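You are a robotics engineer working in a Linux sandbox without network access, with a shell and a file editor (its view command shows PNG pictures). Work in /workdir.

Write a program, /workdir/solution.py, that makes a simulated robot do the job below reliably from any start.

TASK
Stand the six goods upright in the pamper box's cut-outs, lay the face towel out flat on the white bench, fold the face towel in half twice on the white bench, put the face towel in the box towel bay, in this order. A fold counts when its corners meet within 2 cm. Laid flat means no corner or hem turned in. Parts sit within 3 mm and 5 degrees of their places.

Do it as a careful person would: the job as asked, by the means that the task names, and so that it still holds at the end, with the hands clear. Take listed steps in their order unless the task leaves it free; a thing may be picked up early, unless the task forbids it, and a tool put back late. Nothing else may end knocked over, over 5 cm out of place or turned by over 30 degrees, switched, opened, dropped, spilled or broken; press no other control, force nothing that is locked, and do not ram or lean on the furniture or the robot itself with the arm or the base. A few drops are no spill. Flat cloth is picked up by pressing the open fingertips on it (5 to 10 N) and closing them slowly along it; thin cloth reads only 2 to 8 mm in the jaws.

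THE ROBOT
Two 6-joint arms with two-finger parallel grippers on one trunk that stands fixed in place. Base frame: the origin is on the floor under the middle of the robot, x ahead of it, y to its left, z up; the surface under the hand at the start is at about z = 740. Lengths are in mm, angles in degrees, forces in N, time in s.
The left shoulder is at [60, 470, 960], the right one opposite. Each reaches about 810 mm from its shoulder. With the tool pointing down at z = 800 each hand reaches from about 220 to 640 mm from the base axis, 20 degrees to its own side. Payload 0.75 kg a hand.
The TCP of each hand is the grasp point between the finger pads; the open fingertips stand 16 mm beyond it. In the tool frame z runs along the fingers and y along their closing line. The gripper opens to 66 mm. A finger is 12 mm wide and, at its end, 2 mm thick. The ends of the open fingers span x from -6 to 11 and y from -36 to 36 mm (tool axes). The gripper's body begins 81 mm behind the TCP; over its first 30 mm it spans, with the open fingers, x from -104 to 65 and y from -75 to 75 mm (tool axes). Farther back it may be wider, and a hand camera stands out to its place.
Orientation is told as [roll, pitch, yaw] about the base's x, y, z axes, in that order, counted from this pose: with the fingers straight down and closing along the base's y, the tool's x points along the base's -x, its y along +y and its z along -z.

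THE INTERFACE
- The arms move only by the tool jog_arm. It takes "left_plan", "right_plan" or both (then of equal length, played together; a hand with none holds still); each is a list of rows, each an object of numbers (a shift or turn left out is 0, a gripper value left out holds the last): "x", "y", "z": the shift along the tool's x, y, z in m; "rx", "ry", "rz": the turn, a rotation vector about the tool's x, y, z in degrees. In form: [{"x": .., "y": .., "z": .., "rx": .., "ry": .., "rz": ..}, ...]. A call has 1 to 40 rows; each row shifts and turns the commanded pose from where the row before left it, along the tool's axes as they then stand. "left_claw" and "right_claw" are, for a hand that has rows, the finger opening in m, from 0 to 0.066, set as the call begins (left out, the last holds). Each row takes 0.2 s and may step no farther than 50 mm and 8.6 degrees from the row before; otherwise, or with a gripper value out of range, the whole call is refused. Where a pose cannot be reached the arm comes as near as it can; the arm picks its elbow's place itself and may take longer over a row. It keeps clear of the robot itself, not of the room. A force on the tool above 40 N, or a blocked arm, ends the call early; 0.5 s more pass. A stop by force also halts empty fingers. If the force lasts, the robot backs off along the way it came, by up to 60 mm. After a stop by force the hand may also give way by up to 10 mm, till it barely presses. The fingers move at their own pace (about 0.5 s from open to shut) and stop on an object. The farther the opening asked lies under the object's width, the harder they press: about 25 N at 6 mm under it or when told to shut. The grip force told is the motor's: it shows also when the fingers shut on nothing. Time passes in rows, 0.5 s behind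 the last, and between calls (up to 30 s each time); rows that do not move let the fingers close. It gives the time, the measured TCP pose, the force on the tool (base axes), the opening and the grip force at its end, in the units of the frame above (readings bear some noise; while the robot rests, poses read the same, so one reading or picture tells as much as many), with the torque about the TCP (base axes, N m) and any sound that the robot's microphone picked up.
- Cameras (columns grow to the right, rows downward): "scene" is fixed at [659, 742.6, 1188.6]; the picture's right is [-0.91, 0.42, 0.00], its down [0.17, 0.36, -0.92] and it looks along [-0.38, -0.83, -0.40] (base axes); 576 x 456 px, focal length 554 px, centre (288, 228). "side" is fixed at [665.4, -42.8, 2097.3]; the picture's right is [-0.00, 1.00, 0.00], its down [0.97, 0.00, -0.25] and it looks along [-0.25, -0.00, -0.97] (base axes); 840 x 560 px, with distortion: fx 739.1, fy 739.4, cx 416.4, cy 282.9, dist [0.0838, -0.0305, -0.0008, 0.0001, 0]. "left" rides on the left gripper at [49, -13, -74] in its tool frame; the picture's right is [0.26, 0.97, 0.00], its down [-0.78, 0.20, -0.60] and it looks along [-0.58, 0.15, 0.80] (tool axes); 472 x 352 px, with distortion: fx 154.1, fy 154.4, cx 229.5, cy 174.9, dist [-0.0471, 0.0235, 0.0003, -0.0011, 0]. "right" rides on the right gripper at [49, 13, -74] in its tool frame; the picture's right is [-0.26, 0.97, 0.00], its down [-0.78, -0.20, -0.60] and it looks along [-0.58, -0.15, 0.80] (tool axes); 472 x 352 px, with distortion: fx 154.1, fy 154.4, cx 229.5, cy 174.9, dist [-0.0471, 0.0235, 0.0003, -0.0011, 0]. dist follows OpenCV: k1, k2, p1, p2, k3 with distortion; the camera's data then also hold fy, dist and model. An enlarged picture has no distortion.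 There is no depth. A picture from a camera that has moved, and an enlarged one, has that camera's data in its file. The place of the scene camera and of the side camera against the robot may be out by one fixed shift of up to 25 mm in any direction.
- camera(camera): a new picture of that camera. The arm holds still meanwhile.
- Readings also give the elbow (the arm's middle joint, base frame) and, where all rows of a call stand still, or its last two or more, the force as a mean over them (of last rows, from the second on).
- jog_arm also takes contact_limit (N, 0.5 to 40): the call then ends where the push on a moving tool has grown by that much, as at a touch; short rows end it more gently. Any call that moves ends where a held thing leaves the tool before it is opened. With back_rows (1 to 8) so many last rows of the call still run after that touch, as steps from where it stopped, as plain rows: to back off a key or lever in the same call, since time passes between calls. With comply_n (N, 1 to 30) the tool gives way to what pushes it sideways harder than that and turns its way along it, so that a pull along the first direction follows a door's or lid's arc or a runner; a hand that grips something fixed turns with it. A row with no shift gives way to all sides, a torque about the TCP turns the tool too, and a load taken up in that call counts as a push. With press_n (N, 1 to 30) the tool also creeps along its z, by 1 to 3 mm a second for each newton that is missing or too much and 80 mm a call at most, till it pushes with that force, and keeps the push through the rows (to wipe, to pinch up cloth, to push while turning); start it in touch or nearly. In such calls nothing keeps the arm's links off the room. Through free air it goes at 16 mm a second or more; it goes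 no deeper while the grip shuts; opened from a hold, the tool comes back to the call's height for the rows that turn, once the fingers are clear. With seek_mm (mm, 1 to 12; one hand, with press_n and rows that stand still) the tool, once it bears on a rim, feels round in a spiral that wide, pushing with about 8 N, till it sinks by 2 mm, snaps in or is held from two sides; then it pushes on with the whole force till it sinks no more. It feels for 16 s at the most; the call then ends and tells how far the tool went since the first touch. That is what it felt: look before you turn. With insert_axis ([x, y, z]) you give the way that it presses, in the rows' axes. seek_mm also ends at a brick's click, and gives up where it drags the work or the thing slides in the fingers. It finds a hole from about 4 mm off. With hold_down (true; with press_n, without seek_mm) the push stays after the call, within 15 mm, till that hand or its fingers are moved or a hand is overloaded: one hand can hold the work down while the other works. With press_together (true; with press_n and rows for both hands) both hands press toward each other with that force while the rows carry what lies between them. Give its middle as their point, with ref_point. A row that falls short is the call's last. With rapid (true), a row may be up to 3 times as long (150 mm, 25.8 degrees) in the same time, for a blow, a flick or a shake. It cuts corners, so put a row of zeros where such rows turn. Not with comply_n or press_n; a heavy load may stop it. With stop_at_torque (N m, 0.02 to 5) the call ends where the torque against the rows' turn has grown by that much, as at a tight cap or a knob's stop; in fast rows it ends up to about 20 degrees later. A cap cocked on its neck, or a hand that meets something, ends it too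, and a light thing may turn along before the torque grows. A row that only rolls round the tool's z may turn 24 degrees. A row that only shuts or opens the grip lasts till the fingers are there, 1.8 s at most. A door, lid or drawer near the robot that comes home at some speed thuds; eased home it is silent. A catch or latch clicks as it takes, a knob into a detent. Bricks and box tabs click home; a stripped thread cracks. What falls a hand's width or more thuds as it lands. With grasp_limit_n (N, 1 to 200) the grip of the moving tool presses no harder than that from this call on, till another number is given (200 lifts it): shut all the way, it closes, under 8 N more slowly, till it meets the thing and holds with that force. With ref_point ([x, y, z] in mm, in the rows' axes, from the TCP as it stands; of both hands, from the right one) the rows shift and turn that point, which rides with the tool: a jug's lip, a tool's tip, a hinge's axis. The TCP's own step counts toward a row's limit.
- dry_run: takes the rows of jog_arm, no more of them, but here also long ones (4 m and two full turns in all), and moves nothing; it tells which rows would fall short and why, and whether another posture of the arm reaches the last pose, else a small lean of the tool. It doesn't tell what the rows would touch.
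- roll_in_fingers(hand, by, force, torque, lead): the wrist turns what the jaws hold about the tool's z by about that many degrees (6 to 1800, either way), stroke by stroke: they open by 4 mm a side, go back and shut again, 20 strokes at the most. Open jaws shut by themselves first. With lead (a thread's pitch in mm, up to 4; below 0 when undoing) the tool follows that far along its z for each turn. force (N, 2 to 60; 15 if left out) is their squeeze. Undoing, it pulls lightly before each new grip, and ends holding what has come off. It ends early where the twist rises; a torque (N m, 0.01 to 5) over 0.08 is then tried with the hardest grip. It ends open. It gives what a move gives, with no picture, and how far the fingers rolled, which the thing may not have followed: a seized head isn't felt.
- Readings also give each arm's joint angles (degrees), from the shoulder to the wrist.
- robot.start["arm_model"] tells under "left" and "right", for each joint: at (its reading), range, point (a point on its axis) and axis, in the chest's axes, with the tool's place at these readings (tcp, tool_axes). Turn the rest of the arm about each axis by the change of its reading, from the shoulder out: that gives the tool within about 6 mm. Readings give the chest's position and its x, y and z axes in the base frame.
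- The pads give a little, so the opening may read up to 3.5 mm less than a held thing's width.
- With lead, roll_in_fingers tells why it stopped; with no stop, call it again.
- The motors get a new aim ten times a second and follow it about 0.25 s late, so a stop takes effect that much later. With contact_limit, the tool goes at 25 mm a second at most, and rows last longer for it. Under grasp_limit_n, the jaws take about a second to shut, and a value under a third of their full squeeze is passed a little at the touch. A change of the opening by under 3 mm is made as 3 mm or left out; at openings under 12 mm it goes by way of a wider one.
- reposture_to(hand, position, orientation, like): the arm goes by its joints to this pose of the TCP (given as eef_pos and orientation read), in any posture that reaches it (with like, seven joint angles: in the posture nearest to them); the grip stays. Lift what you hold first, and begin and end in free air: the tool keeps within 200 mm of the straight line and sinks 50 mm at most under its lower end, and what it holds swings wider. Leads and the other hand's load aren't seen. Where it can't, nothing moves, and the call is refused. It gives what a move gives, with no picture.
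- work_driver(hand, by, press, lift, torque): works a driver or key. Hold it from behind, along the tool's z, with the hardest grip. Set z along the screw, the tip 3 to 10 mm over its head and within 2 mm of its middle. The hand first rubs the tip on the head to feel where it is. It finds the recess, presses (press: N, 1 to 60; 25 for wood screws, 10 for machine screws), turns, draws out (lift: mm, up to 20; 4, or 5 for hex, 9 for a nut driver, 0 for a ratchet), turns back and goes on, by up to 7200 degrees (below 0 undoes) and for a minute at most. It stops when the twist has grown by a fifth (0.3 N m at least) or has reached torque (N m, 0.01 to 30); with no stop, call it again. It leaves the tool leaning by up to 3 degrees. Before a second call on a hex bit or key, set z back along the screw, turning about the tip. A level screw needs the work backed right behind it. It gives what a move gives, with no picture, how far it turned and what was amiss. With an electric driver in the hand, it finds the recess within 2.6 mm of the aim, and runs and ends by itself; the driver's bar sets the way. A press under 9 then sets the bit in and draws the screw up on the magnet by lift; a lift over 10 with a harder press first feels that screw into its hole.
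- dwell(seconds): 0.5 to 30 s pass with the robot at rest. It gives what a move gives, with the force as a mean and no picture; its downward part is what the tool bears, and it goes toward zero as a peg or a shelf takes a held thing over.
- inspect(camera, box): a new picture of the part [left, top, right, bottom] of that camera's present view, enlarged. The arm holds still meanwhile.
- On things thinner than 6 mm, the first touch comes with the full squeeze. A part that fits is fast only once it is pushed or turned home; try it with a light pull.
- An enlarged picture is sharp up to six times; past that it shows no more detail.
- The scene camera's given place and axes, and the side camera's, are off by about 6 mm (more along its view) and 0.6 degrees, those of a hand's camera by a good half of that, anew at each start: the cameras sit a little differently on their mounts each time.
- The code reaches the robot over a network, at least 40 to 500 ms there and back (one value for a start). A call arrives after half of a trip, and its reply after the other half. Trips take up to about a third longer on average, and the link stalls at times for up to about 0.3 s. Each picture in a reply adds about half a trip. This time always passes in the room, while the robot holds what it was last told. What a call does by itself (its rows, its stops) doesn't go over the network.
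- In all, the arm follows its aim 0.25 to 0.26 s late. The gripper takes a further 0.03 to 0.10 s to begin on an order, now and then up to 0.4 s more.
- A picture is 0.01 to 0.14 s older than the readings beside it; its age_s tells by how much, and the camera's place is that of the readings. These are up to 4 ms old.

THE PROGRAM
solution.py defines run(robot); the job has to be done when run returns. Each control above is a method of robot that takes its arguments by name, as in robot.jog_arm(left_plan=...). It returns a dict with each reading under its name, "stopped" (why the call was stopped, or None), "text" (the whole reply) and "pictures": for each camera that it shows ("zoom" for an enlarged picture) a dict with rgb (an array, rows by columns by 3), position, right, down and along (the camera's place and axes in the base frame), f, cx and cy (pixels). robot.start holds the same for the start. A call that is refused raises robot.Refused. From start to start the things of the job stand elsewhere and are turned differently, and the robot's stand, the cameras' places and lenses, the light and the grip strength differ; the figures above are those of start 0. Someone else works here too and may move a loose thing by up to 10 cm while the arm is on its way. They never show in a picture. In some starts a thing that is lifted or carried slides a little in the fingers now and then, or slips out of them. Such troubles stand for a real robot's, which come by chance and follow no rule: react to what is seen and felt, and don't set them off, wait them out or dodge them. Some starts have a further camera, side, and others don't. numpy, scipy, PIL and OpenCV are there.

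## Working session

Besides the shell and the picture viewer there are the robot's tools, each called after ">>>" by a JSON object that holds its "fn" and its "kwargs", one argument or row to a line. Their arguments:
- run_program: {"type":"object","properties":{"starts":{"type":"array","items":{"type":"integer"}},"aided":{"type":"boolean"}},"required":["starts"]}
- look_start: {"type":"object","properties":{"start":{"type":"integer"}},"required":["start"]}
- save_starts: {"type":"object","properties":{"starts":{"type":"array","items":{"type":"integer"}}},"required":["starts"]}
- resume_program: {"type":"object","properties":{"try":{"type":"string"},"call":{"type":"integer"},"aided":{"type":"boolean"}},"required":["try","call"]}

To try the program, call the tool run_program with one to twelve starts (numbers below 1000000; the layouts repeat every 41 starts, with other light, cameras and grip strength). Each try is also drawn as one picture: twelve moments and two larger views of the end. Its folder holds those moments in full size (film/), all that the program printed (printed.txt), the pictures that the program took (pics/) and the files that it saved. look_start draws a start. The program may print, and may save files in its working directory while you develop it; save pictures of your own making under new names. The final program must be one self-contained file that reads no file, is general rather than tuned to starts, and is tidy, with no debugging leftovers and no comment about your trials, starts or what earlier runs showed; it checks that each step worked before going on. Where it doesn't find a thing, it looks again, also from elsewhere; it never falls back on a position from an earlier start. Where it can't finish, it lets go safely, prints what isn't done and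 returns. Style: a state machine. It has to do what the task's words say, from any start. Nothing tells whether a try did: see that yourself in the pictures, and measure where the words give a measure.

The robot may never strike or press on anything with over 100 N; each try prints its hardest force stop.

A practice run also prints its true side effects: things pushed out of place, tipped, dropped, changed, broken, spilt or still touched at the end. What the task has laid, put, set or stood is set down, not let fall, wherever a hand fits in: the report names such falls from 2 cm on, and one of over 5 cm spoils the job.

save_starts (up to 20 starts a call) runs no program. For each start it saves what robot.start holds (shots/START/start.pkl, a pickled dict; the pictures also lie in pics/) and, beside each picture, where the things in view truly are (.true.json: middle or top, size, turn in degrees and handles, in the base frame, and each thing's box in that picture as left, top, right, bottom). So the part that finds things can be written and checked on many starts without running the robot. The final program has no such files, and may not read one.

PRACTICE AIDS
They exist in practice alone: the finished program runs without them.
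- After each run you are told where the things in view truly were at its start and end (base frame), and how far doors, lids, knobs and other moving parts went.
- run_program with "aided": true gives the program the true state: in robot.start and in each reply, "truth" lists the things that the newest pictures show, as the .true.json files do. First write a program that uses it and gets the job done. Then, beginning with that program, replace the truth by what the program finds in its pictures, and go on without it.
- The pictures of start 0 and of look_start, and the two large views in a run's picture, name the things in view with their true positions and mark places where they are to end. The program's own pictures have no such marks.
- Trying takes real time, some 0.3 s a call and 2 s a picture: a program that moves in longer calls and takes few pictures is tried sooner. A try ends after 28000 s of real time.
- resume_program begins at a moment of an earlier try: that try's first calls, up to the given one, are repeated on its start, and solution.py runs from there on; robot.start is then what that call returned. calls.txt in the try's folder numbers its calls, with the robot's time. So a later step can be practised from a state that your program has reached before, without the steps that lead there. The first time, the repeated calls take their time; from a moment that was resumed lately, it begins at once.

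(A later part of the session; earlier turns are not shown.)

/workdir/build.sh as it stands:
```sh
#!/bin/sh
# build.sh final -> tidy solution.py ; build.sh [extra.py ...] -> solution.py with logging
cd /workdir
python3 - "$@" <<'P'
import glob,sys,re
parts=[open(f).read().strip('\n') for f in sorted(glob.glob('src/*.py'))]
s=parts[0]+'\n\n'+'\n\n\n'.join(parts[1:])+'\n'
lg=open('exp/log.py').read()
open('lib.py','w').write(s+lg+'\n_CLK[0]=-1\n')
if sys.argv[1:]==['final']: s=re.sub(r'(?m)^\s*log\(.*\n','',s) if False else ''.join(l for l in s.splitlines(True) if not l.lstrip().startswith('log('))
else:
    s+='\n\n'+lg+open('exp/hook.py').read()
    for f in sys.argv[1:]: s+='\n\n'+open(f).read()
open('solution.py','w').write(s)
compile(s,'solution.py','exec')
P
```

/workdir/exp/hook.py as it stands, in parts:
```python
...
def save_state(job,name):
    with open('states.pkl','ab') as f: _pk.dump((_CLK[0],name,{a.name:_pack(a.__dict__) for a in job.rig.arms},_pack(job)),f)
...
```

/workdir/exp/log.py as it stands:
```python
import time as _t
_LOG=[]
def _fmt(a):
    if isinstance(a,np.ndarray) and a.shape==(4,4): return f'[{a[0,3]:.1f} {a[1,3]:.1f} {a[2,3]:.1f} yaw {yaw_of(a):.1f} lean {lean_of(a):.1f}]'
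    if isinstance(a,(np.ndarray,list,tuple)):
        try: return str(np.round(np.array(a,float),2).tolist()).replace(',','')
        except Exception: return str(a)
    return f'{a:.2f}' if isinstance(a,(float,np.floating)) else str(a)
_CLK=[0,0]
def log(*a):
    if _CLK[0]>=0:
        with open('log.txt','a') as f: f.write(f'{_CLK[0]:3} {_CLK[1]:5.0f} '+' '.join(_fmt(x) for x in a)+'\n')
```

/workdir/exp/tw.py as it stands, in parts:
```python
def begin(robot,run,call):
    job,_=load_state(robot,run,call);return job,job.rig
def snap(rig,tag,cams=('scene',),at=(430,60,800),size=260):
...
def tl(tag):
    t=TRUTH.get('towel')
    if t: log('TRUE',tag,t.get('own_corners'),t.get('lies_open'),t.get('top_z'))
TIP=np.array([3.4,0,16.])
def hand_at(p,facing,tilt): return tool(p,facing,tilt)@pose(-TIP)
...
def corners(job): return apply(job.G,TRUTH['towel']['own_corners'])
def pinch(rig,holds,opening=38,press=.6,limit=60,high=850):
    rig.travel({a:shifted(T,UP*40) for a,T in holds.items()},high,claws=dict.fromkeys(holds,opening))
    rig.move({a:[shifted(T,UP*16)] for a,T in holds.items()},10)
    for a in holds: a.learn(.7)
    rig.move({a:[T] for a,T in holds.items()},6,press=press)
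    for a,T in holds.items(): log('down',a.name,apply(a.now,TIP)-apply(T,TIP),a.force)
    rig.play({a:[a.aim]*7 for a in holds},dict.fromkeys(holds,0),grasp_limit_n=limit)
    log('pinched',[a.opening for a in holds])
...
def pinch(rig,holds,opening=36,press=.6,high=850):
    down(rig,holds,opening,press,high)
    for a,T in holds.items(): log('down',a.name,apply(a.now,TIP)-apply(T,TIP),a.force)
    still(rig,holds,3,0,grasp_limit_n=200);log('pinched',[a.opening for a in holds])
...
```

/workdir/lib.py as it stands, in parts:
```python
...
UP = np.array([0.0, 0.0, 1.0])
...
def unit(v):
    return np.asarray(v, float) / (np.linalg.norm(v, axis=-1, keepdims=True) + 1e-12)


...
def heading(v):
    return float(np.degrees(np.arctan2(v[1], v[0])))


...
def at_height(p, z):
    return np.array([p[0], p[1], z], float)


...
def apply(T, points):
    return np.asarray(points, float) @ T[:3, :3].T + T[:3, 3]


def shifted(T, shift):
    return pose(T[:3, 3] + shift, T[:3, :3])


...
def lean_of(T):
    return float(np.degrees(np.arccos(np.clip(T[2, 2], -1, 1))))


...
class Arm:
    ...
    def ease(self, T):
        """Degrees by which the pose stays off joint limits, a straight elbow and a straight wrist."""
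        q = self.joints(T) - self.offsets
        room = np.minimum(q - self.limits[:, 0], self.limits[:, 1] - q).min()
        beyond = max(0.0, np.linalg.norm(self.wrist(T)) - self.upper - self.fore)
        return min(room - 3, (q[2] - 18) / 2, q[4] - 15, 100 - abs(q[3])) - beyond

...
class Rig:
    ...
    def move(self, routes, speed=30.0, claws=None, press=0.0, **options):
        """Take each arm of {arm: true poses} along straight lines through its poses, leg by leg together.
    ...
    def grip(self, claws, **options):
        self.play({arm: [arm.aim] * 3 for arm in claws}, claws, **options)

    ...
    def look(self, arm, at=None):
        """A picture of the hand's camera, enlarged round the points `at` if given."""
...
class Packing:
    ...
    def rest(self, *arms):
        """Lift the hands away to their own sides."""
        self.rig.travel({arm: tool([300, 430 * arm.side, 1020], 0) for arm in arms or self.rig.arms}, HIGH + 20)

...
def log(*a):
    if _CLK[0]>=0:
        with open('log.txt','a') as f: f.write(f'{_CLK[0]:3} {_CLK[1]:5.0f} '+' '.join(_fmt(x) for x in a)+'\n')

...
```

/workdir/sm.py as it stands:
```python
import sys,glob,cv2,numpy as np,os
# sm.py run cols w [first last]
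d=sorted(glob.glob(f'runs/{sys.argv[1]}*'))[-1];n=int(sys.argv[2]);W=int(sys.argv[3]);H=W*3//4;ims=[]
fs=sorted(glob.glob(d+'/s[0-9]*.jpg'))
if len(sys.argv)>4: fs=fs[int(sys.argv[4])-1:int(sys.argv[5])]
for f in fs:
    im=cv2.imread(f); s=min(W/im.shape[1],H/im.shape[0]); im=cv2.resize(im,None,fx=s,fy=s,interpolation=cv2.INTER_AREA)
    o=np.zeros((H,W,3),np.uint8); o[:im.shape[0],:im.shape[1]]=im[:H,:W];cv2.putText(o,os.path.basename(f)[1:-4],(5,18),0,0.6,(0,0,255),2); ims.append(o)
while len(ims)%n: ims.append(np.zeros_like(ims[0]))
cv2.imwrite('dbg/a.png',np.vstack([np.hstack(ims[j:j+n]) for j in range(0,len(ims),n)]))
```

View /workdir/dbg/a.png

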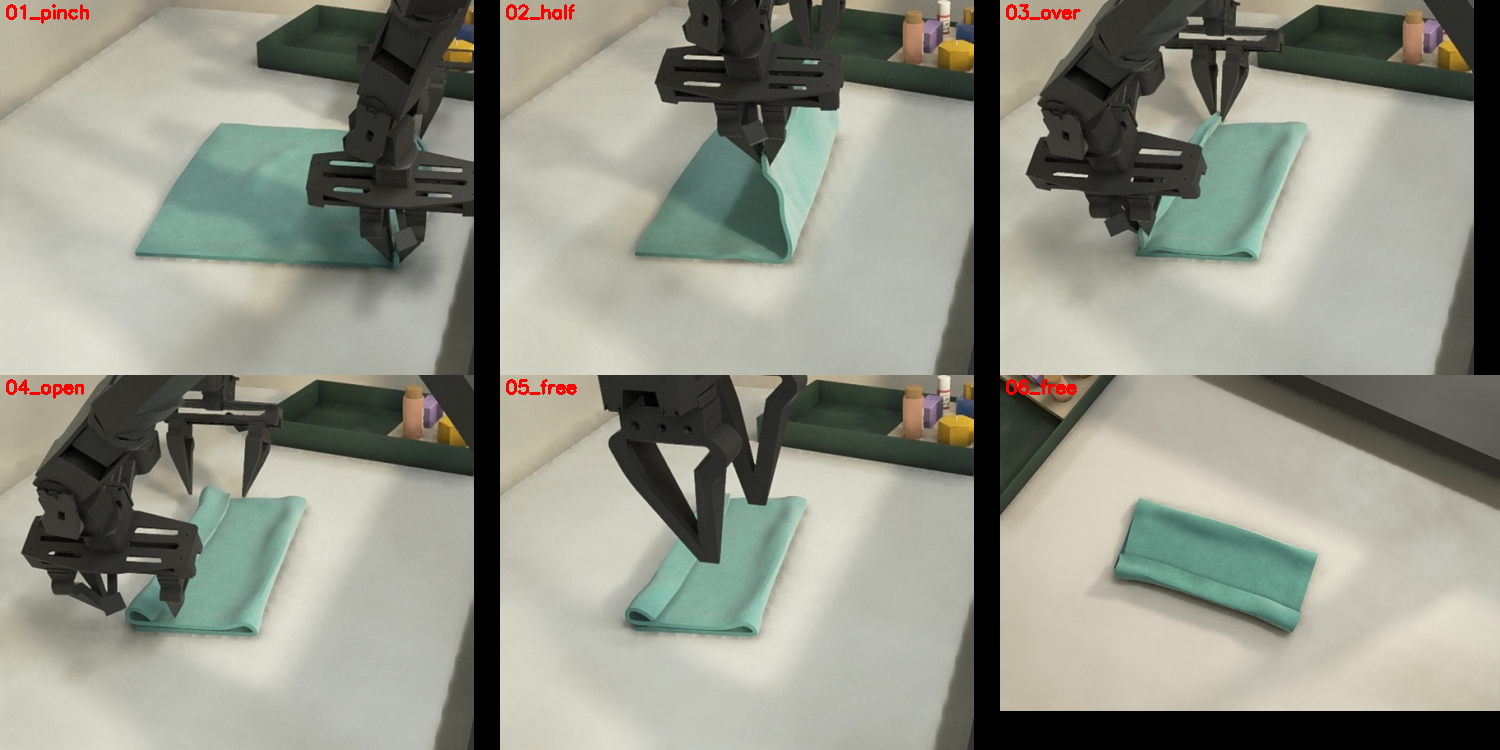

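```bash
cd /workdir && cat > exp/t2.py <<'P'
def run(robot):
    job,rig=begin(robot,'025_start10',220);L,R=rig.arms
    rig.look(L);c=corners(job);log(c)
    def spot(i,j,k,d,s): return at_height(c[i]+d*unit(c[j]-c[i])+s*unit(c[k]-c[i]),742)
    a={L:spot(3,0,2,D,S),R:spot(2,1,3,D,S)};b={L:spot(0,3,1,E,S),R:spot(1,2,0,E,S)}
    f={L:heading(c[2]-c[3])+TURN,R:heading(c[3]-c[2])-TURN}
    pinch(rig,{x:hand_at(a[x],f[x],T0) for x in a},OP,.3);snap(rig,'pinch',size=180)
    def at(s,x):
        p=a[x]+(b[x]-a[x])*(1-np.cos(np.pi*s))/2+UP*(95*np.sin(np.pi*s)+H*s)
        return hand_at(p,f[x],T0+(T1-T0)*s)
    rig.move({x:[at(s,x) for s in (.1,.2,.3,.4,.5)] for x in a},20);snap(rig,'half',size=180)
    rig.move({x:[at(s,x) for s in (.6,.7,.8,.9,1)] for x in a},20);snap(rig,'over',size=180)
    log([x.ease(x.goal) for x in a],[apply(x.now,TIP)-b[x] for x in a])
    rig.grip({L:66,R:66});snap(rig,'open',size=180);rig.move({a:[shifted(a.goal,UP*100)] for a in rig.arms},15);job.rest();snap(rig,'free',('scene','side'),size=180)
    save_state(job,'fold1')
P
echo "D,S,E,TURN,T0,T1,OP,H=20,20,20,45,5,20,56,25" > exp/p.py; ./build.sh exp/tw.py exp/t2.py exp/p.py
```

```text
(no output)
```

>>> {"fn": "resume_program", "kwargs": {
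  "try": "025_start10",
  "call": 220,
  "aided": true
}}

```text
start 10: the program ran to its end; ended at 377 s after 18 calls; force stops 0; side effects: none; picture: runs/031_start10/film.png
truly, at the start (base frame, mm): pamper box middle [480.0, 20.0, 760.0], turned 82.0 degrees; lip balm middle [229.0, -290.0, 773.0], turned -151.0 degrees; guest soap middle [294.0, -252.0, 764.0], turned 32.0 degrees; salts tube middle [583.0, -337.0, 784.0], turned -112.0 degrees; butter tin middle [478.0, -181.0, 761.0], turned -3.0 degrees; bath oil bottle middle [584.0, -167.0, 781.0], turned 57.0 degrees; beeswax candle middle [403.0, -284.0, 764.0], turned -17.0 degrees; face towel middle [334.0, 350.0, 763.0], its own corners [[415.0, 362.0, 768.0], [341.0, 301.0, 743.0], [400.0, 303.0, 743.0], [265.0, 464.0, 743.0]], 24% lying open; white bench top [490.0, 110.0, 740.0], turned -90.0 degrees; box towel bay top [545.0, 11.0, 744.0], turned 82.0 degrees
truly, at the end (base frame, mm): pamper box middle [399.0, -409.0, 760.0], turned 80.0 degrees; lip balm middle [324.0, -462.0, 787.0], turned -146.0 degrees; guest soap middle [334.0, -400.0, 778.0], turned 80.0 degrees; salts tube middle [345.0, -334.0, 798.0], turned -53.0 degrees; butter tin middle [264.0, -447.0, 775.0], turned -5.0 degrees; bath oil bottle middle [273.0, -387.0, 795.0], turned 79.0 degrees; beeswax candle middle [284.0, -327.0, 778.0], turned 19.0 degrees; face towel middle [505.0, 13.0, 748.0], its own corners [[524.0, 162.0, 743.0], [551.0, -135.0, 743.0], [539.0, -131.0, 765.0], [485.0, 154.0, 755.0]], 43% lying open; white bench top [490.0, 110.0, 740.0], turned -90.0 degrees; box towel bay top [463.0, -420.0, 744.0], turned 80.0 degrees
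```

```bash
cd /workdir && cat runs/031_start10/log.txt; python3 sm.py 031 3 500
```

```text
221   348 [[532.52 168.03 743.0] [569.89 -127.8 743.0] [279.99 -151.15 743.0] [248.68 132.71 743.0]]
224   355 down left [-0.14 -0.27 0.37] [-1.1 3.2 12.6]
224   355 down right [-0.52 0.14 0.1] [0.1 -0.4 10.6]
225   361 pinched [4.5 6.5]
227   361 TRUE pinch [[523.0 162.0 743.0] [550.0 -135.0 743.0] [272.0 -146.0 761.0] [248.0 125.0 756.0]] 0.85 762.00
229   364 TRUE half [[524.0 162.0 743.0] [552.0 -134.0 743.0] [395.0 -133.0 864.0] [366.0 140.0 860.0]] 0.50 868.00
231   367 TRUE over [[524.0 162.0 743.0] [552.0 -134.0 743.0] [517.0 -122.0 775.0] [488.0 154.0 773.0]] 0.41 785.00
231   367 [19.58 16.31] [[-4.08 -6.32 24.55] [-8.0 11.74 22.84]]
233   370 TRUE open [[524.0 162.0 743.0] [551.0 -135.0 743.0] [539.0 -131.0 765.0] [485.0 154.0 755.0]] 0.43 765.00
238   376 TRUE free [[524.0 162.0 743.0] [551.0 -135.0 743.0] [539.0 -131.0 765.0] [485.0 154.0 755.0]] 0.43 765.00
```

View /workdir/dbg/a.png

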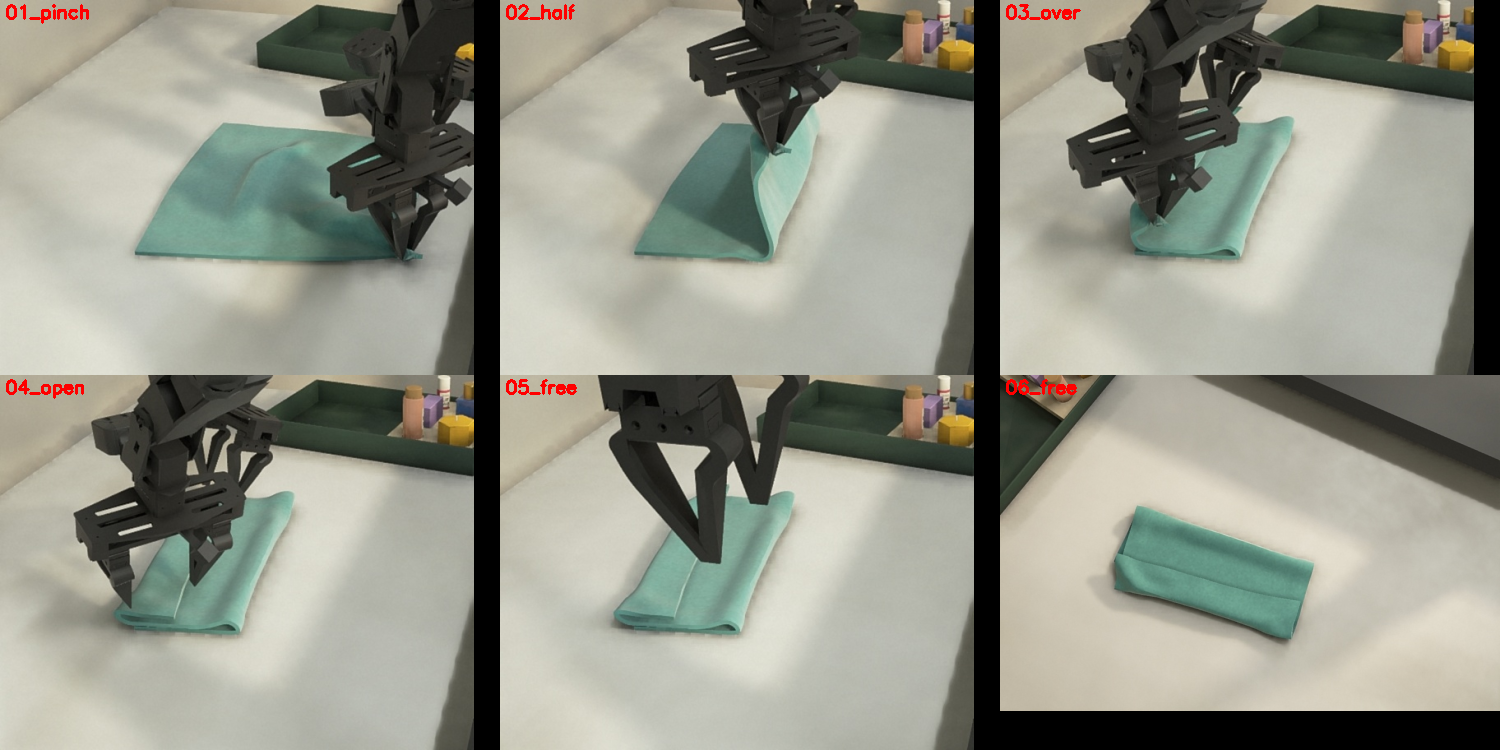

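```bash
cd /workdir && cat > exp/t2.py <<'P'
def run(robot):
    job,rig=begin(robot,'025_start10',220);L,R=rig.arms
    rig.look(L);c=corners(job);log(c)
    def spot(i,j,k,d,s): return at_height(c[i]+d*unit(c[j]-c[i])+s*unit(c[k]-c[i]),742)
    a={L:spot(3,0,2,D,S),R:spot(2,1,3,D,S)};b={L:spot(0,3,1,E,S),R:spot(1,2,0,E,S)}
    f={L:heading(c[2]-c[3])+TURN,R:heading(c[3]-c[2])-TURN}
    pinch(rig,{x:hand_at(a[x],f[x],T0) for x in a},OP,.3);snap(rig,'pinch',size=60,at=a[L])
    def at(s,x):
        p=a[x]+(b[x]-a[x])*(1-np.cos(np.pi*s))/2+UP*(95*np.sin(np.pi*s)+H*s)
        return hand_at(p,f[x],T0+(T1-T0)*s)
    rig.move({x:[at(s,x) for s in (.1,.2,.3,.4,.5)] for x in a},20);snap(rig,'half',size=60,at=L.goal[:3,3])
    rig.move({x:[at(s,x) for s in (.6,.7,.8,.9,1)] for x in a},20);snap(rig,'over',size=60,at=b[L])
    log([x.ease(x.goal) for x in a],[apply(x.now,TIP)-b[x] for x in a])
    rig.grip({L:66,R:66});snap(rig,'open',size=60,at=b[L]);rig.move({a:[shifted(a.goal,UP*100)] for a in rig.arms},15);job.rest();snap(rig,'free',('scene','side'),size=180)
    save_state(job,'fold1')
P
echo "D,S,E,TURN,T0,T1,OP,H=8,14,25,0,20,28,50,45" > exp/p.py; ./build.sh exp/tw.py exp/t2.py exp/p.py
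```

```text
(no output)
```

>>> {"fn": "resume_program", "kwargs": {
  "try": "025_start10",
  "call": 220,
  "aided": true
}}

```text
start 10: the program ran to its end; ended at 374 s after 18 calls; force stops 0; side effects: none; picture: runs/032_start10/film.png
truly, at the start (base frame, mm): pamper box middle [480.0, 20.0, 760.0], turned 82.0 degrees; lip balm middle [229.0, -290.0, 773.0], turned -151.0 degrees; guest soap middle [294.0, -252.0, 764.0], turned 32.0 degrees; salts tube middle [583.0, -337.0, 784.0], turned -112.0 degrees; butter tin middle [478.0, -181.0, 761.0], turned -3.0 degrees; bath oil bottle middle [584.0, -167.0, 781.0], turned 57.0 degrees; beeswax candle middle [403.0, -284.0, 764.0], turned -17.0 degrees; face towel middle [334.0, 350.0, 763.0], its own corners [[415.0, 362.0, 768.0], [341.0, 301.0, 743.0], [400.0, 303.0, 743.0], [265.0, 464.0, 743.0]], 24% lying open; white bench top [490.0, 110.0, 740.0], turned -90.0 degrees; box towel bay top [545.0, 11.0, 744.0], turned 82.0 degrees
truly, at the end (base frame, mm): pamper box middle [399.0, -409.0, 760.0], turned 80.0 degrees; lip balm middle [324.0, -462.0, 787.0], turned -146.0 degrees; guest soap middle [334.0, -400.0, 778.0], turned 80.0 degrees; salts tube middle [345.0, -334.0, 798.0], turned -53.0 degrees; butter tin middle [264.0, -447.0, 775.0], turned -5.0 degrees; bath oil bottle middle [273.0, -387.0, 795.0], turned 79.0 degrees; beeswax candle middle [284.0, -327.0, 778.0], turned 19.0 degrees; face towel middle [490.0, 11.0, 748.0], its own corners [[525.0, 161.0, 743.0], [552.0, -136.0, 743.0], [530.0, -131.0, 758.0], [507.0, 162.0, 755.0]], 44% lying open; white bench top [490.0, 110.0, 740.0], turned -90.0 degrees; box towel bay top [463.0, -420.0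, 744.0], turned 80.0 degrees
```

```bash
cd /workdir && cat runs/032_start10/log.txt; python3 sm.py 032 3 500
```

```text
221   348 [[532.52 168.03 743.0] [569.89 -127.8 743.0] [279.99 -151.15 743.0] [248.68 132.71 743.0]]
224   356 down left [1.38 -1.96 1.98] [-2.3 5.1 14.5]
224   356 down right [-0.17 1.23 1.81] [-4.7 -6.2 15.8]
225   358 pinched [3.8 4.6]
227   358 TRUE pinch [[524.0 162.0 743.0] [553.0 -135.0 743.0] [289.0 -144.0 743.0] [262.0 129.0 743.0]] 0.95 756.00
229   362 TRUE half [[525.0 161.0 743.0] [552.0 -135.0 743.0] [414.0 -135.0 856.0] [381.0 145.0 859.0]] 0.55 873.00
231   364 TRUE over [[525.0 161.0 743.0] [552.0 -135.0 743.0] [541.0 -120.0 783.0] [507.0 159.0 784.0]] 0.42 801.00
231   364 [25.72 13.06] [[-0.26 -1.86 44.94] [-0.72 5.51 43.0]]
233   366 TRUE open [[525.0 161.0 743.0] [552.0 -136.0 743.0] [530.0 -131.0 758.0] [507.0 162.0 755.0]] 0.44 766.00
238   374 TRUE free [[525.0 161.0 743.0] [552.0 -136.0 743.0] [530.0 -131.0 758.0] [507.0 162.0 755.0]] 0.44 766.00
```

View /workdir/dbg/a.png

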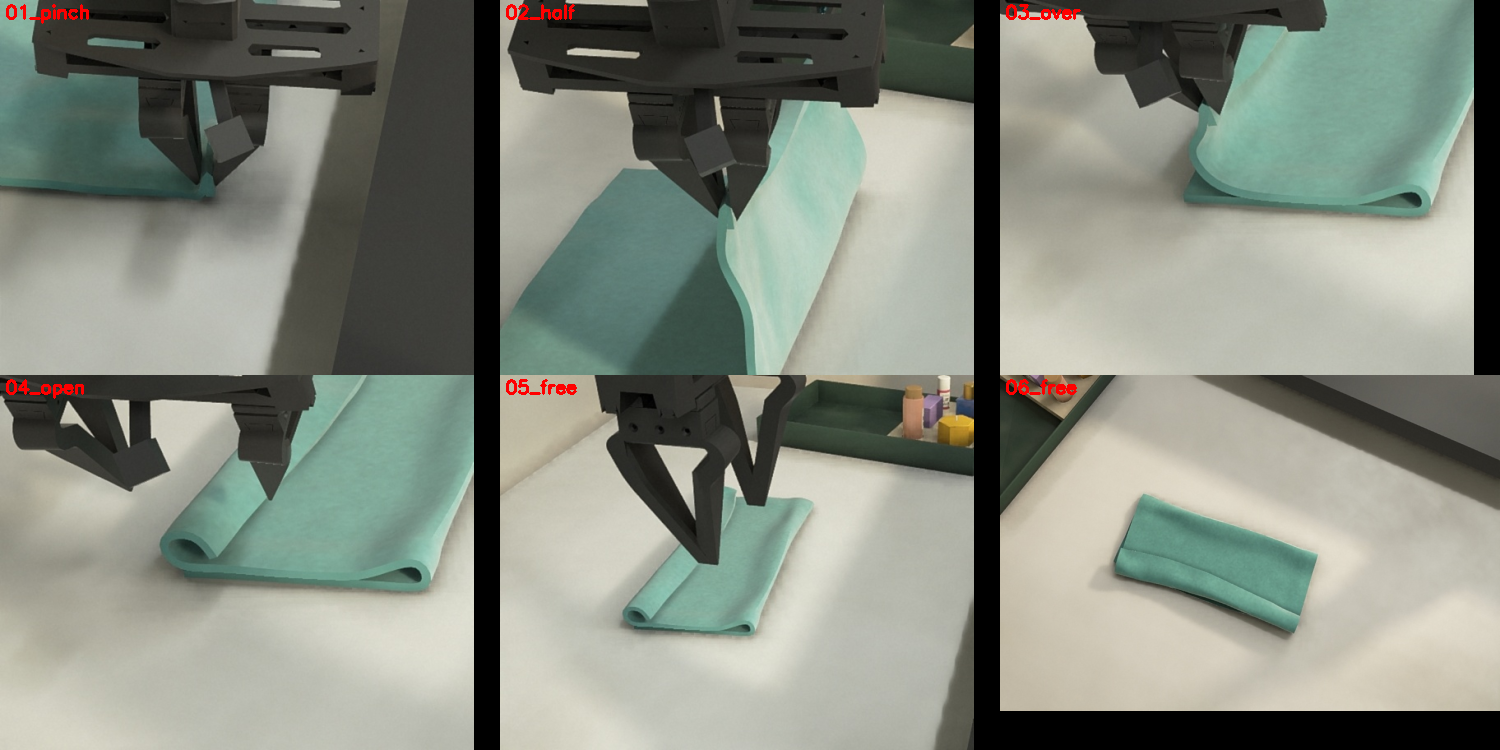

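```bash
cd /workdir && cat > exp/t2.py <<'P'
def run(robot):
    job,rig=begin(robot,'025_start10',220);L,R=rig.arms
    rig.look(L);c=corners(job);log(c)
    def spot(i,j,k,d,s): return at_height(c[i]+d*unit(c[j]-c[i])+s*unit(c[k]-c[i]),742)
    a={L:spot(3,0,2,D,S),R:spot(2,1,3,D,S)};b={L:spot(0,3,1,E+9,S),R:spot(1,2,0,E+9,S)}
    f={L:heading(c[2]-c[3])+TURN,R:heading(c[3]-c[2])-TURN}
    pinch(rig,{x:hand_at(a[x],f[x],T0) for x in a},OP,.3);tl('pinch')
    def at(s,x):
        p=a[x]+(b[x]-a[x])*(1-np.cos(np.pi*s))/2+UP*(75*np.sin(np.pi*s)+H*s)
        return hand_at(p,f[x],T0+(T1-T0)*s)
    rig.move({x:[at(s,x) for s in np.arange(1,11)/10] for x in a},20);snap(rig,'over',size=60,at=b[L])
    log([x.ease(x.goal) for x in a],[apply(x.now,TIP)-b[x] for x in a])
    rig.grip({L:O2,R:O2});snap(rig,'open',size=60,at=b[L])
    for k in range(3):
        rig.move({x:[shifted(x.goal,20*unit(b[x]-a[x]))] for x in a},8);snap(rig,'sweep',size=60,at=b[L]);log([apply(x.now,TIP)-b[x] for x in a])
    rig.move({a:[shifted(a.goal,UP*100)] for a in rig.arms},15);job.rest();snap(rig,'free',('side',),size=180)
    save_state(job,'fold1')
P
echo "D,S,E,TURN,T0,T1,OP,H,O2=8,14,32,0,20,28,50,14,16" > exp/p.py; ./build.sh exp/tw.py exp/t2.py exp/p.py
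```

```text
(no output)
```

>>> {"fn": "resume_program", "kwargs": {
  "try": "025_start10",
  "call": 220,
  "aided": true
}}

```text
start 10: the program ran to its end; ended at 386 s after 20 calls; force stops 0; side effects: none; picture: runs/033_start10/film.png
truly, at the start (base frame, mm): pamper box middle [480.0, 20.0, 760.0], turned 82.0 degrees; lip balm middle [229.0, -290.0, 773.0], turned -151.0 degrees; guest soap middle [294.0, -252.0, 764.0], turned 32.0 degrees; salts tube middle [583.0, -337.0, 784.0], turned -112.0 degrees; butter tin middle [478.0, -181.0, 761.0], turned -3.0 degrees; bath oil bottle middle [584.0, -167.0, 781.0], turned 57.0 degrees; beeswax candle middle [403.0, -284.0, 764.0], turned -17.0 degrees; face towel middle [334.0, 350.0, 763.0], its own corners [[415.0, 362.0, 768.0], [341.0, 301.0, 743.0], [400.0, 303.0, 743.0], [265.0, 464.0, 743.0]], 24% lying open; white bench top [490.0, 110.0, 740.0], turned -90.0 degrees; box towel bay top [545.0, 11.0, 744.0], turned 82.0 degrees
truly, at the end (base frame, mm): pamper box middle [399.0, -409.0, 760.0], turned 80.0 degrees; lip balm middle [324.0, -462.0, 787.0], turned -146.0 degrees; guest soap middle [334.0, -400.0, 778.0], turned 80.0 degrees; salts tube middle [345.0, -334.0, 798.0], turned -53.0 degrees; butter tin middle [264.0, -447.0, 775.0], turned -5.0 degrees; bath oil bottle middle [273.0, -387.0, 795.0], turned 79.0 degrees; beeswax candle middle [284.0, -327.0, 778.0], turned 19.0 degrees; face towel middle [457.0, 231.0, 747.0], its own corners [[562.0, 346.0, 743.0], [528.0, 52.0, 743.0], [572.0, 185.0, 754.0], [389.0, 409.0, 748.0]], 59% lying open; white bench top [490.0, 110.0, 740.0], turned -90.0 degrees; box towel bay top [463.0, -420.0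, 744.0], turned 80.0 degrees
```

```bash
cd /workdir && cat runs/033_start10/log.txt; python3 sm.py 033 3 500
```

```text
221   348 [[532.52 168.03 743.0] [569.89 -127.8 743.0] [279.99 -151.15 743.0] [248.68 132.71 743.0]]
224   356 down left [0.44 -2.41 2.29] [-3.4 6.7 16.0]
224   356 down right [-0.11 0.73 1.91] [-5.1 -5.7 15.3]
225   362 pinched [5.5 4.6]
225   362 TRUE pinch [[526.0 163.0 743.0] [556.0 -134.0 743.0] [290.0 -146.0 742.0] [261.0 128.0 743.0]] 0.95 756.00
228   367 TRUE over [[526.0 163.0 743.0] [555.0 -135.0 744.0] [526.0 -126.0 751.0] [493.0 159.0 753.0]] 0.51 772.00
228   367 [24.16 13.15] [[1.4 0.4 13.14] [-0.66 2.65 12.4]]
230   374 TRUE open [[526.0 163.0 743.0] [556.0 -134.0 744.0] [524.0 -124.0 755.0] [491.0 157.0 755.0]] 0.51 770.00
232   375 TRUE sweep [[533.0 163.0 743.0] [567.0 -132.0 744.0] [542.0 -124.0 755.0] [507.0 159.0 755.0]] 0.51 768.00
232   375 [[20.01 2.95 12.07] [19.6 2.26 12.55]]
234   376 TRUE sweep [[551.0 166.0 743.0] [583.0 -131.0 744.0] [562.0 -123.0 756.0] [526.0 161.0 756.0]] 0.51 768.00
234   376 [[39.49 5.01 13.29] [39.76 3.48 13.13]]
236   378 TRUE sweep [[571.0 168.0 743.0] [601.0 -129.0 744.0] [581.0 -122.0 755.0] [547.0 165.0 755.0]] 0.51 769.00
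236   378 [[59.71 8.9 13.11] [58.94 5.1 12.39]]
240   385 TRUE free [[562.0 346.0 743.0] [528.0 52.0 743.0] [572.0 185.0 754.0] [389.0 409.0 748.0]] 0.59 765.00
```

View /workdir/dbg/a.png

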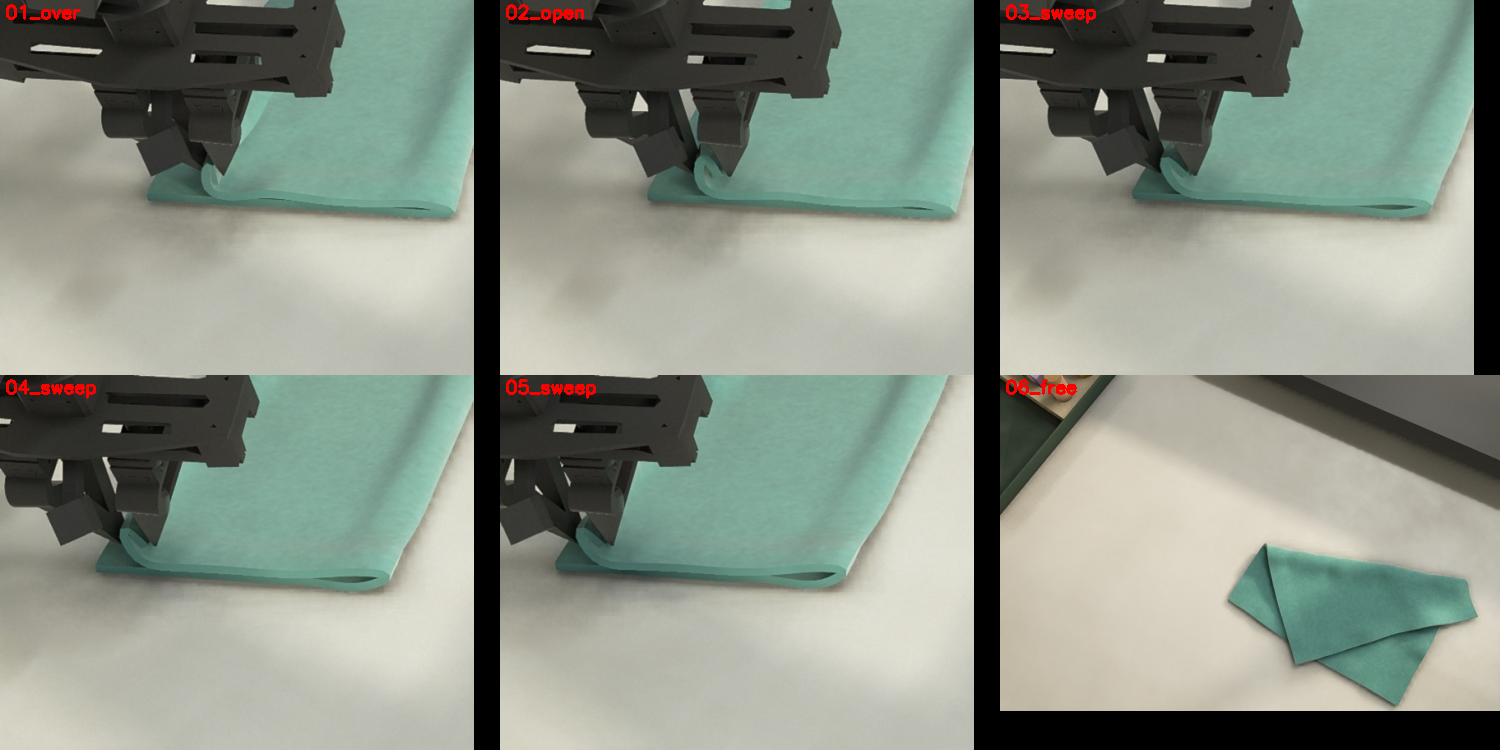

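```bash
cd /workdir && cat > exp/t2.py <<'P'
def run(robot):
    job,rig=begin(robot,'025_start10',220);L,R=rig.arms
    rig.look(L);c=corners(job);log(c)
    def spot(i,j,k,d,s): return at_height(c[i]+d*unit(c[j]-c[i])+s*unit(c[k]-c[i]),742)
    a={L:spot(3,0,2,D,S),R:spot(2,1,3,D,S)};b={L:spot(0,3,1,E,S2),R:spot(1,2,0,E,S2)}
    f={L:heading(c[2]-c[3]),R:heading(c[3]-c[2])}
    pinch(rig,{x:hand_at(a[x],f[x]-x.side*A0,T0) for x in a},OP,.3);snap(rig,'pinch',size=60,at=a[L])
    def at(s,x):
        p=a[x]+(b[x]-a[x])*(1-np.cos(np.pi*s))/2+UP*(75*np.sin(np.pi*s)+H*s)
        return hand_at(p,f[x]+x.side*(-A0+(A0+A1)*s),T0+(T1-T0)*s)
    rig.move({x:[at(s,x) for s in np.arange(1,6)/10] for x in a},20);snap(rig,'half',size=60,at=L.goal[:3,3])
    rig.move({x:[at(s,x) for s in np.arange(6,11)/10] for x in a},20);snap(rig,'over',size=60,at=b[L])
    log([x.ease(x.goal) for x in a],[apply(x.now,TIP)-b[x] for x in a])
    rig.grip({L:66,R:66});snap(rig,'open',size=60,at=b[L])
    rig.move({a:[shifted(a.goal,UP*100)] for a in rig.arms},15);job.rest();snap(rig,'free',('scene','side'),size=180)
    save_state(job,'fold1')
P
echo "D,S,E,S2,A0,A1,T0,T1,OP,H=9,9,25,16,35,35,0,20,50,16" > exp/p.py; ./build.sh exp/tw.py exp/t2.py exp/p.py
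```

```text
(no output)
```

>>> {"fn": "resume_program", "kwargs": {
  "try": "025_start10",
  "call": 220,
  "aided": true
}}

```text
start 10: the program ran to its end; ended at 376 s after 18 calls; force stops 0; side effects: none; picture: runs/034_start10/film.png
truly, at the start (base frame, mm): pamper box middle [480.0, 20.0, 760.0], turned 82.0 degrees; lip balm middle [229.0, -290.0, 773.0], turned -151.0 degrees; guest soap middle [294.0, -252.0, 764.0], turned 32.0 degrees; salts tube middle [583.0, -337.0, 784.0], turned -112.0 degrees; butter tin middle [478.0, -181.0, 761.0], turned -3.0 degrees; bath oil bottle middle [584.0, -167.0, 781.0], turned 57.0 degrees; beeswax candle middle [403.0, -284.0, 764.0], turned -17.0 degrees; face towel middle [334.0, 350.0, 763.0], its own corners [[415.0, 362.0, 768.0], [341.0, 301.0, 743.0], [400.0, 303.0, 743.0], [265.0, 464.0, 743.0]], 24% lying open; white bench top [490.0, 110.0, 740.0], turned -90.0 degrees; box towel bay top [545.0, 11.0, 744.0], turned 82.0 degrees
truly, at the end (base frame, mm): pamper box middle [399.0, -409.0, 760.0], turned 80.0 degrees; lip balm middle [324.0, -462.0, 787.0], turned -146.0 degrees; guest soap middle [334.0, -400.0, 778.0], turned 80.0 degrees; salts tube middle [345.0, -334.0, 798.0], turned -53.0 degrees; butter tin middle [264.0, -447.0, 775.0], turned -5.0 degrees; bath oil bottle middle [273.0, -387.0, 795.0], turned 79.0 degrees; beeswax candle middle [284.0, -327.0, 778.0], turned 19.0 degrees; face towel middle [478.0, 13.0, 747.0], its own corners [[527.0, 166.0, 743.0], [552.0, -130.0, 743.0], [569.0, -122.0, 756.0], [530.0, 162.0, 763.0]], 52% lying open; white bench top [490.0, 110.0, 740.0], turned -90.0 degrees; box towel bay top [463.0, -420.0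, 744.0], turned 80.0 degrees
```

```bash
cd /workdir && cat runs/034_start10/log.txt; python3 sm.py 034 3 500
```

```text
221   348 [[532.52 168.03 743.0] [569.89 -127.8 743.0] [279.99 -151.15 743.0] [248.68 132.71 743.0]]
224   358 down left [-0.87 -1.3 0.9] [-0.6 2.4 13.0]
224   358 down right [-1.64 0.3 0.73] [-1.2 -0.6 10.7]
225   360 pinched [3.8 3.4]
227   360 TRUE pinch [[526.0 166.0 743.0] [554.0 -130.0 743.0] [286.0 -141.0 742.0] [260.0 124.0 747.0]] 0.99 760.00
229   364 TRUE half [[526.0 166.0 743.0] [554.0 -130.0 743.0] [411.0 -124.0 825.0] [381.0 137.0 829.0]] 0.62 842.00
231   366 TRUE over [[526.0 166.0 743.0] [550.0 -131.0 744.0] [543.0 -110.0 758.0] [507.0 149.0 760.0]] 0.50 775.00
231   366 [18.72 15.67] [[0.03 0.25 14.67] [-0.02 3.25 16.51]]
233   369 TRUE open [[527.0 166.0 743.0] [552.0 -130.0 743.0] [569.0 -122.0 756.0] [530.0 162.0 763.0]] 0.52 763.00
238   375 TRUE free [[527.0 166.0 743.0] [552.0 -130.0 743.0] [569.0 -122.0 756.0] [530.0 162.0 763.0]] 0.52 763.00
```

View /workdir/dbg/a.png

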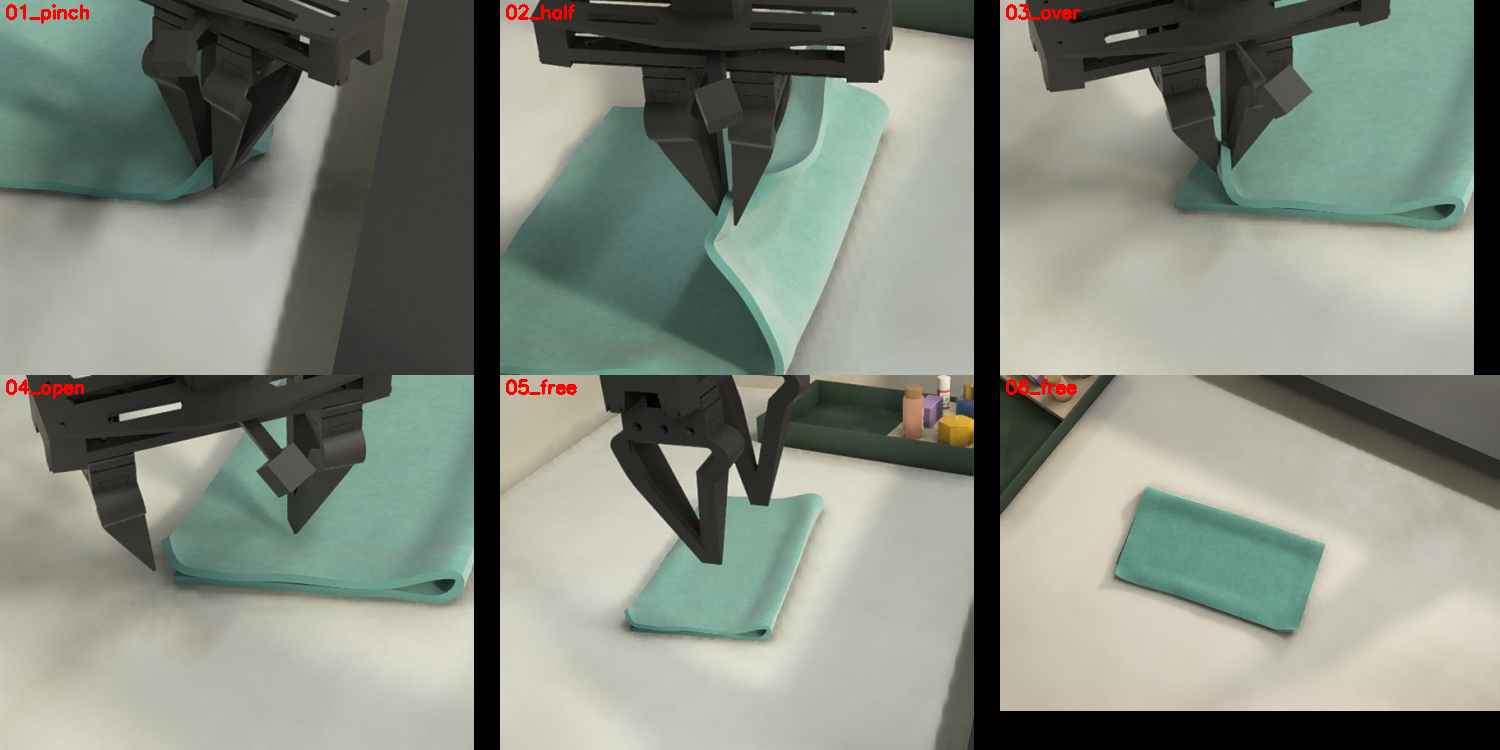

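```bash
cd /workdir
cat >> exp/tw.py <<'P'
def spot(c,i,j,k,d,s,z=742): return at_height(c[i]+d*unit(c[j]-c[i])+s*unit(c[k]-c[i]),z)
def free(job,tag='free',size=180,at=(400,70,760)):
    rig=job.rig;rig.move({a:[shifted(a.goal,UP*100)] for a in rig.arms},15);job.rest();snap(rig,tag,('scene','side'),size=size,at=at)
P
cat > exp/t2.py <<'P'
def run(robot):
    job,rig=begin(robot,'025_start10',206);L,R=rig.arms
    y=132
    for i,(x,z,t) in enumerate([(600,1060,35),(600,990,35),(500,850,20),(360,765,5),(345,748,0)]):
        rig.move({a:[hand_at([x,60+y*a.side,z],-45*a.side,t)] for a in rig.arms},20)
    rig.grip({L:66,R:66});free(job,'laid');save_state(job,'laid')
    rig.look(L);c=corners(job);log(c)
    a={L:spot(c,0,3,1,D,S),R:spot(c,1,2,0,D,S)};b={L:spot(c,3,0,2,E,S2),R:spot(c,2,1,3,E,S2)}
    f={L:heading(c[1]-c[0]),R:heading(c[0]-c[1])}
    H0={x:max((hand_at(a[x],f[x]+x.side*A0,t) for t in range(0,45,5)),key=lambda T:min(x.ease(T),8)) for x in a}
    log([lean_of(T) for T in H0.values()])
    pinch(rig,H0,OP,.3);snap(rig,'pinch',size=60,at=a[L])
    def at(s,x):
        p=a[x]+(b[x]-a[x])*(1-np.cos(np.pi*s))/2+UP*(75*np.sin(np.pi*s)+H*s)
        return hand_at(p,f[x]+x.side*(A0-(A0+A1)*s),(180-lean_of(H0[x]))*(1-s)+T1*s)
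    rig.move({x:[at(s,x) for s in np.arange(1,11)/10] for x in a},20);snap(rig,'over',size=60,at=b[L])
    log([x.ease(x.goal) for x in a],[apply(x.now,TIP)-b[x] for x in a])
    rig.grip({L:66,R:66});free(job)
    save_state(job,'fold1')
P
echo "D,S,E,S2,A0,A1,T1,OP,H=9,9,30,14,35,25,10,50,14" > exp/p.py; ./build.sh exp/tw.py exp/t2.py exp/p.py
```

```text
(no output)
```

>>> {"fn": "resume_program", "kwargs": {
  "try": "025_start10",
  "call": 206,
  "aided": true
}}

```text
start 10: the program ran to its end; ended at 378 s after 25 calls; force stops 0; side effects: none; picture: runs/035_start10/film.png
truly, at the start (base frame, mm): pamper box middle [480.0, 20.0, 760.0], turned 82.0 degrees; lip balm middle [229.0, -290.0, 773.0], turned -151.0 degrees; guest soap middle [294.0, -252.0, 764.0], turned 32.0 degrees; salts tube middle [583.0, -337.0, 784.0], turned -112.0 degrees; butter tin middle [478.0, -181.0, 761.0], turned -3.0 degrees; bath oil bottle middle [584.0, -167.0, 781.0], turned 57.0 degrees; beeswax candle middle [403.0, -284.0, 764.0], turned -17.0 degrees; face towel middle [334.0, 350.0, 763.0], its own corners [[415.0, 362.0, 768.0], [341.0, 301.0, 743.0], [400.0, 303.0, 743.0], [265.0, 464.0, 743.0]], 24% lying open; white bench top [490.0, 110.0, 740.0], turned -90.0 degrees; box towel bay top [545.0, 11.0, 744.0], turned 82.0 degrees
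truly, at the end (base frame, mm): pamper box middle [399.0, -409.0, 760.0], turned 80.0 degrees; lip balm middle [324.0, -462.0, 787.0], turned -146.0 degrees; guest soap middle [334.0, -400.0, 778.0], turned 80.0 degrees; salts tube middle [345.0, -334.0, 798.0], turned -53.0 degrees; butter tin middle [264.0, -447.0, 775.0], turned -5.0 degrees; bath oil bottle middle [273.0, -387.0, 795.0], turned 79.0 degrees; beeswax candle middle [284.0, -327.0, 778.0], turned 19.0 degrees; face towel middle [368.0, 55.0, 748.0], its own corners [[306.0, 197.0, 768.0], [365.0, -80.0, 761.0], [308.0, -89.0, 743.0], [307.0, 203.0, 743.0]], 46% lying open; white bench top [490.0, 110.0, 740.0], turned -90.0 degrees; box towel bay top [463.0, -420.0, 744.0], turned 80.0 degrees
```

```bash
cd /workdir && cat runs/035_start10/log.txt; python3 sm.py 035 3 500
```

```text
218   348 TRUE laid [[583.0 218.0 743.0] [596.0 -80.0 743.0] [306.0 -88.0 743.0] [294.0 199.0 743.0]] 0.97 750.00
219   348 [[582.27 221.26 743.0] [596.65 -76.68 743.0] [306.69 -86.02 743.0] [293.36 200.92 743.0]]
219   348 [175.0 140.0]
222   356 down left [-1.21 -1.92 0.8] [-5.9 3.6 8.8]
222   356 down right [1.27 3.21 4.56] [-9.8 -6.9 11.1]
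223   362 pinched [5.4 3.8]
224   362 TRUE pinch [[573.0 202.0 744.0] [584.0 -63.0 746.0] [320.0 -92.0 743.0] [309.0 206.0 743.0]] 0.97 754.00
226   367 TRUE over [[327.0 184.0 758.0] [337.0 -69.0 757.0] [308.0 -92.0 743.0] [307.0 203.0 743.0]] 0.45 771.00
226   367 [21.23 27.86] [[2.76 -1.21 15.23] [-0.27 4.62 15.17]]
231   378 TRUE free [[306.0 197.0 768.0] [365.0 -80.0 761.0] [308.0 -89.0 743.0] [307.0 203.0 743.0]] 0.46 772.00
```

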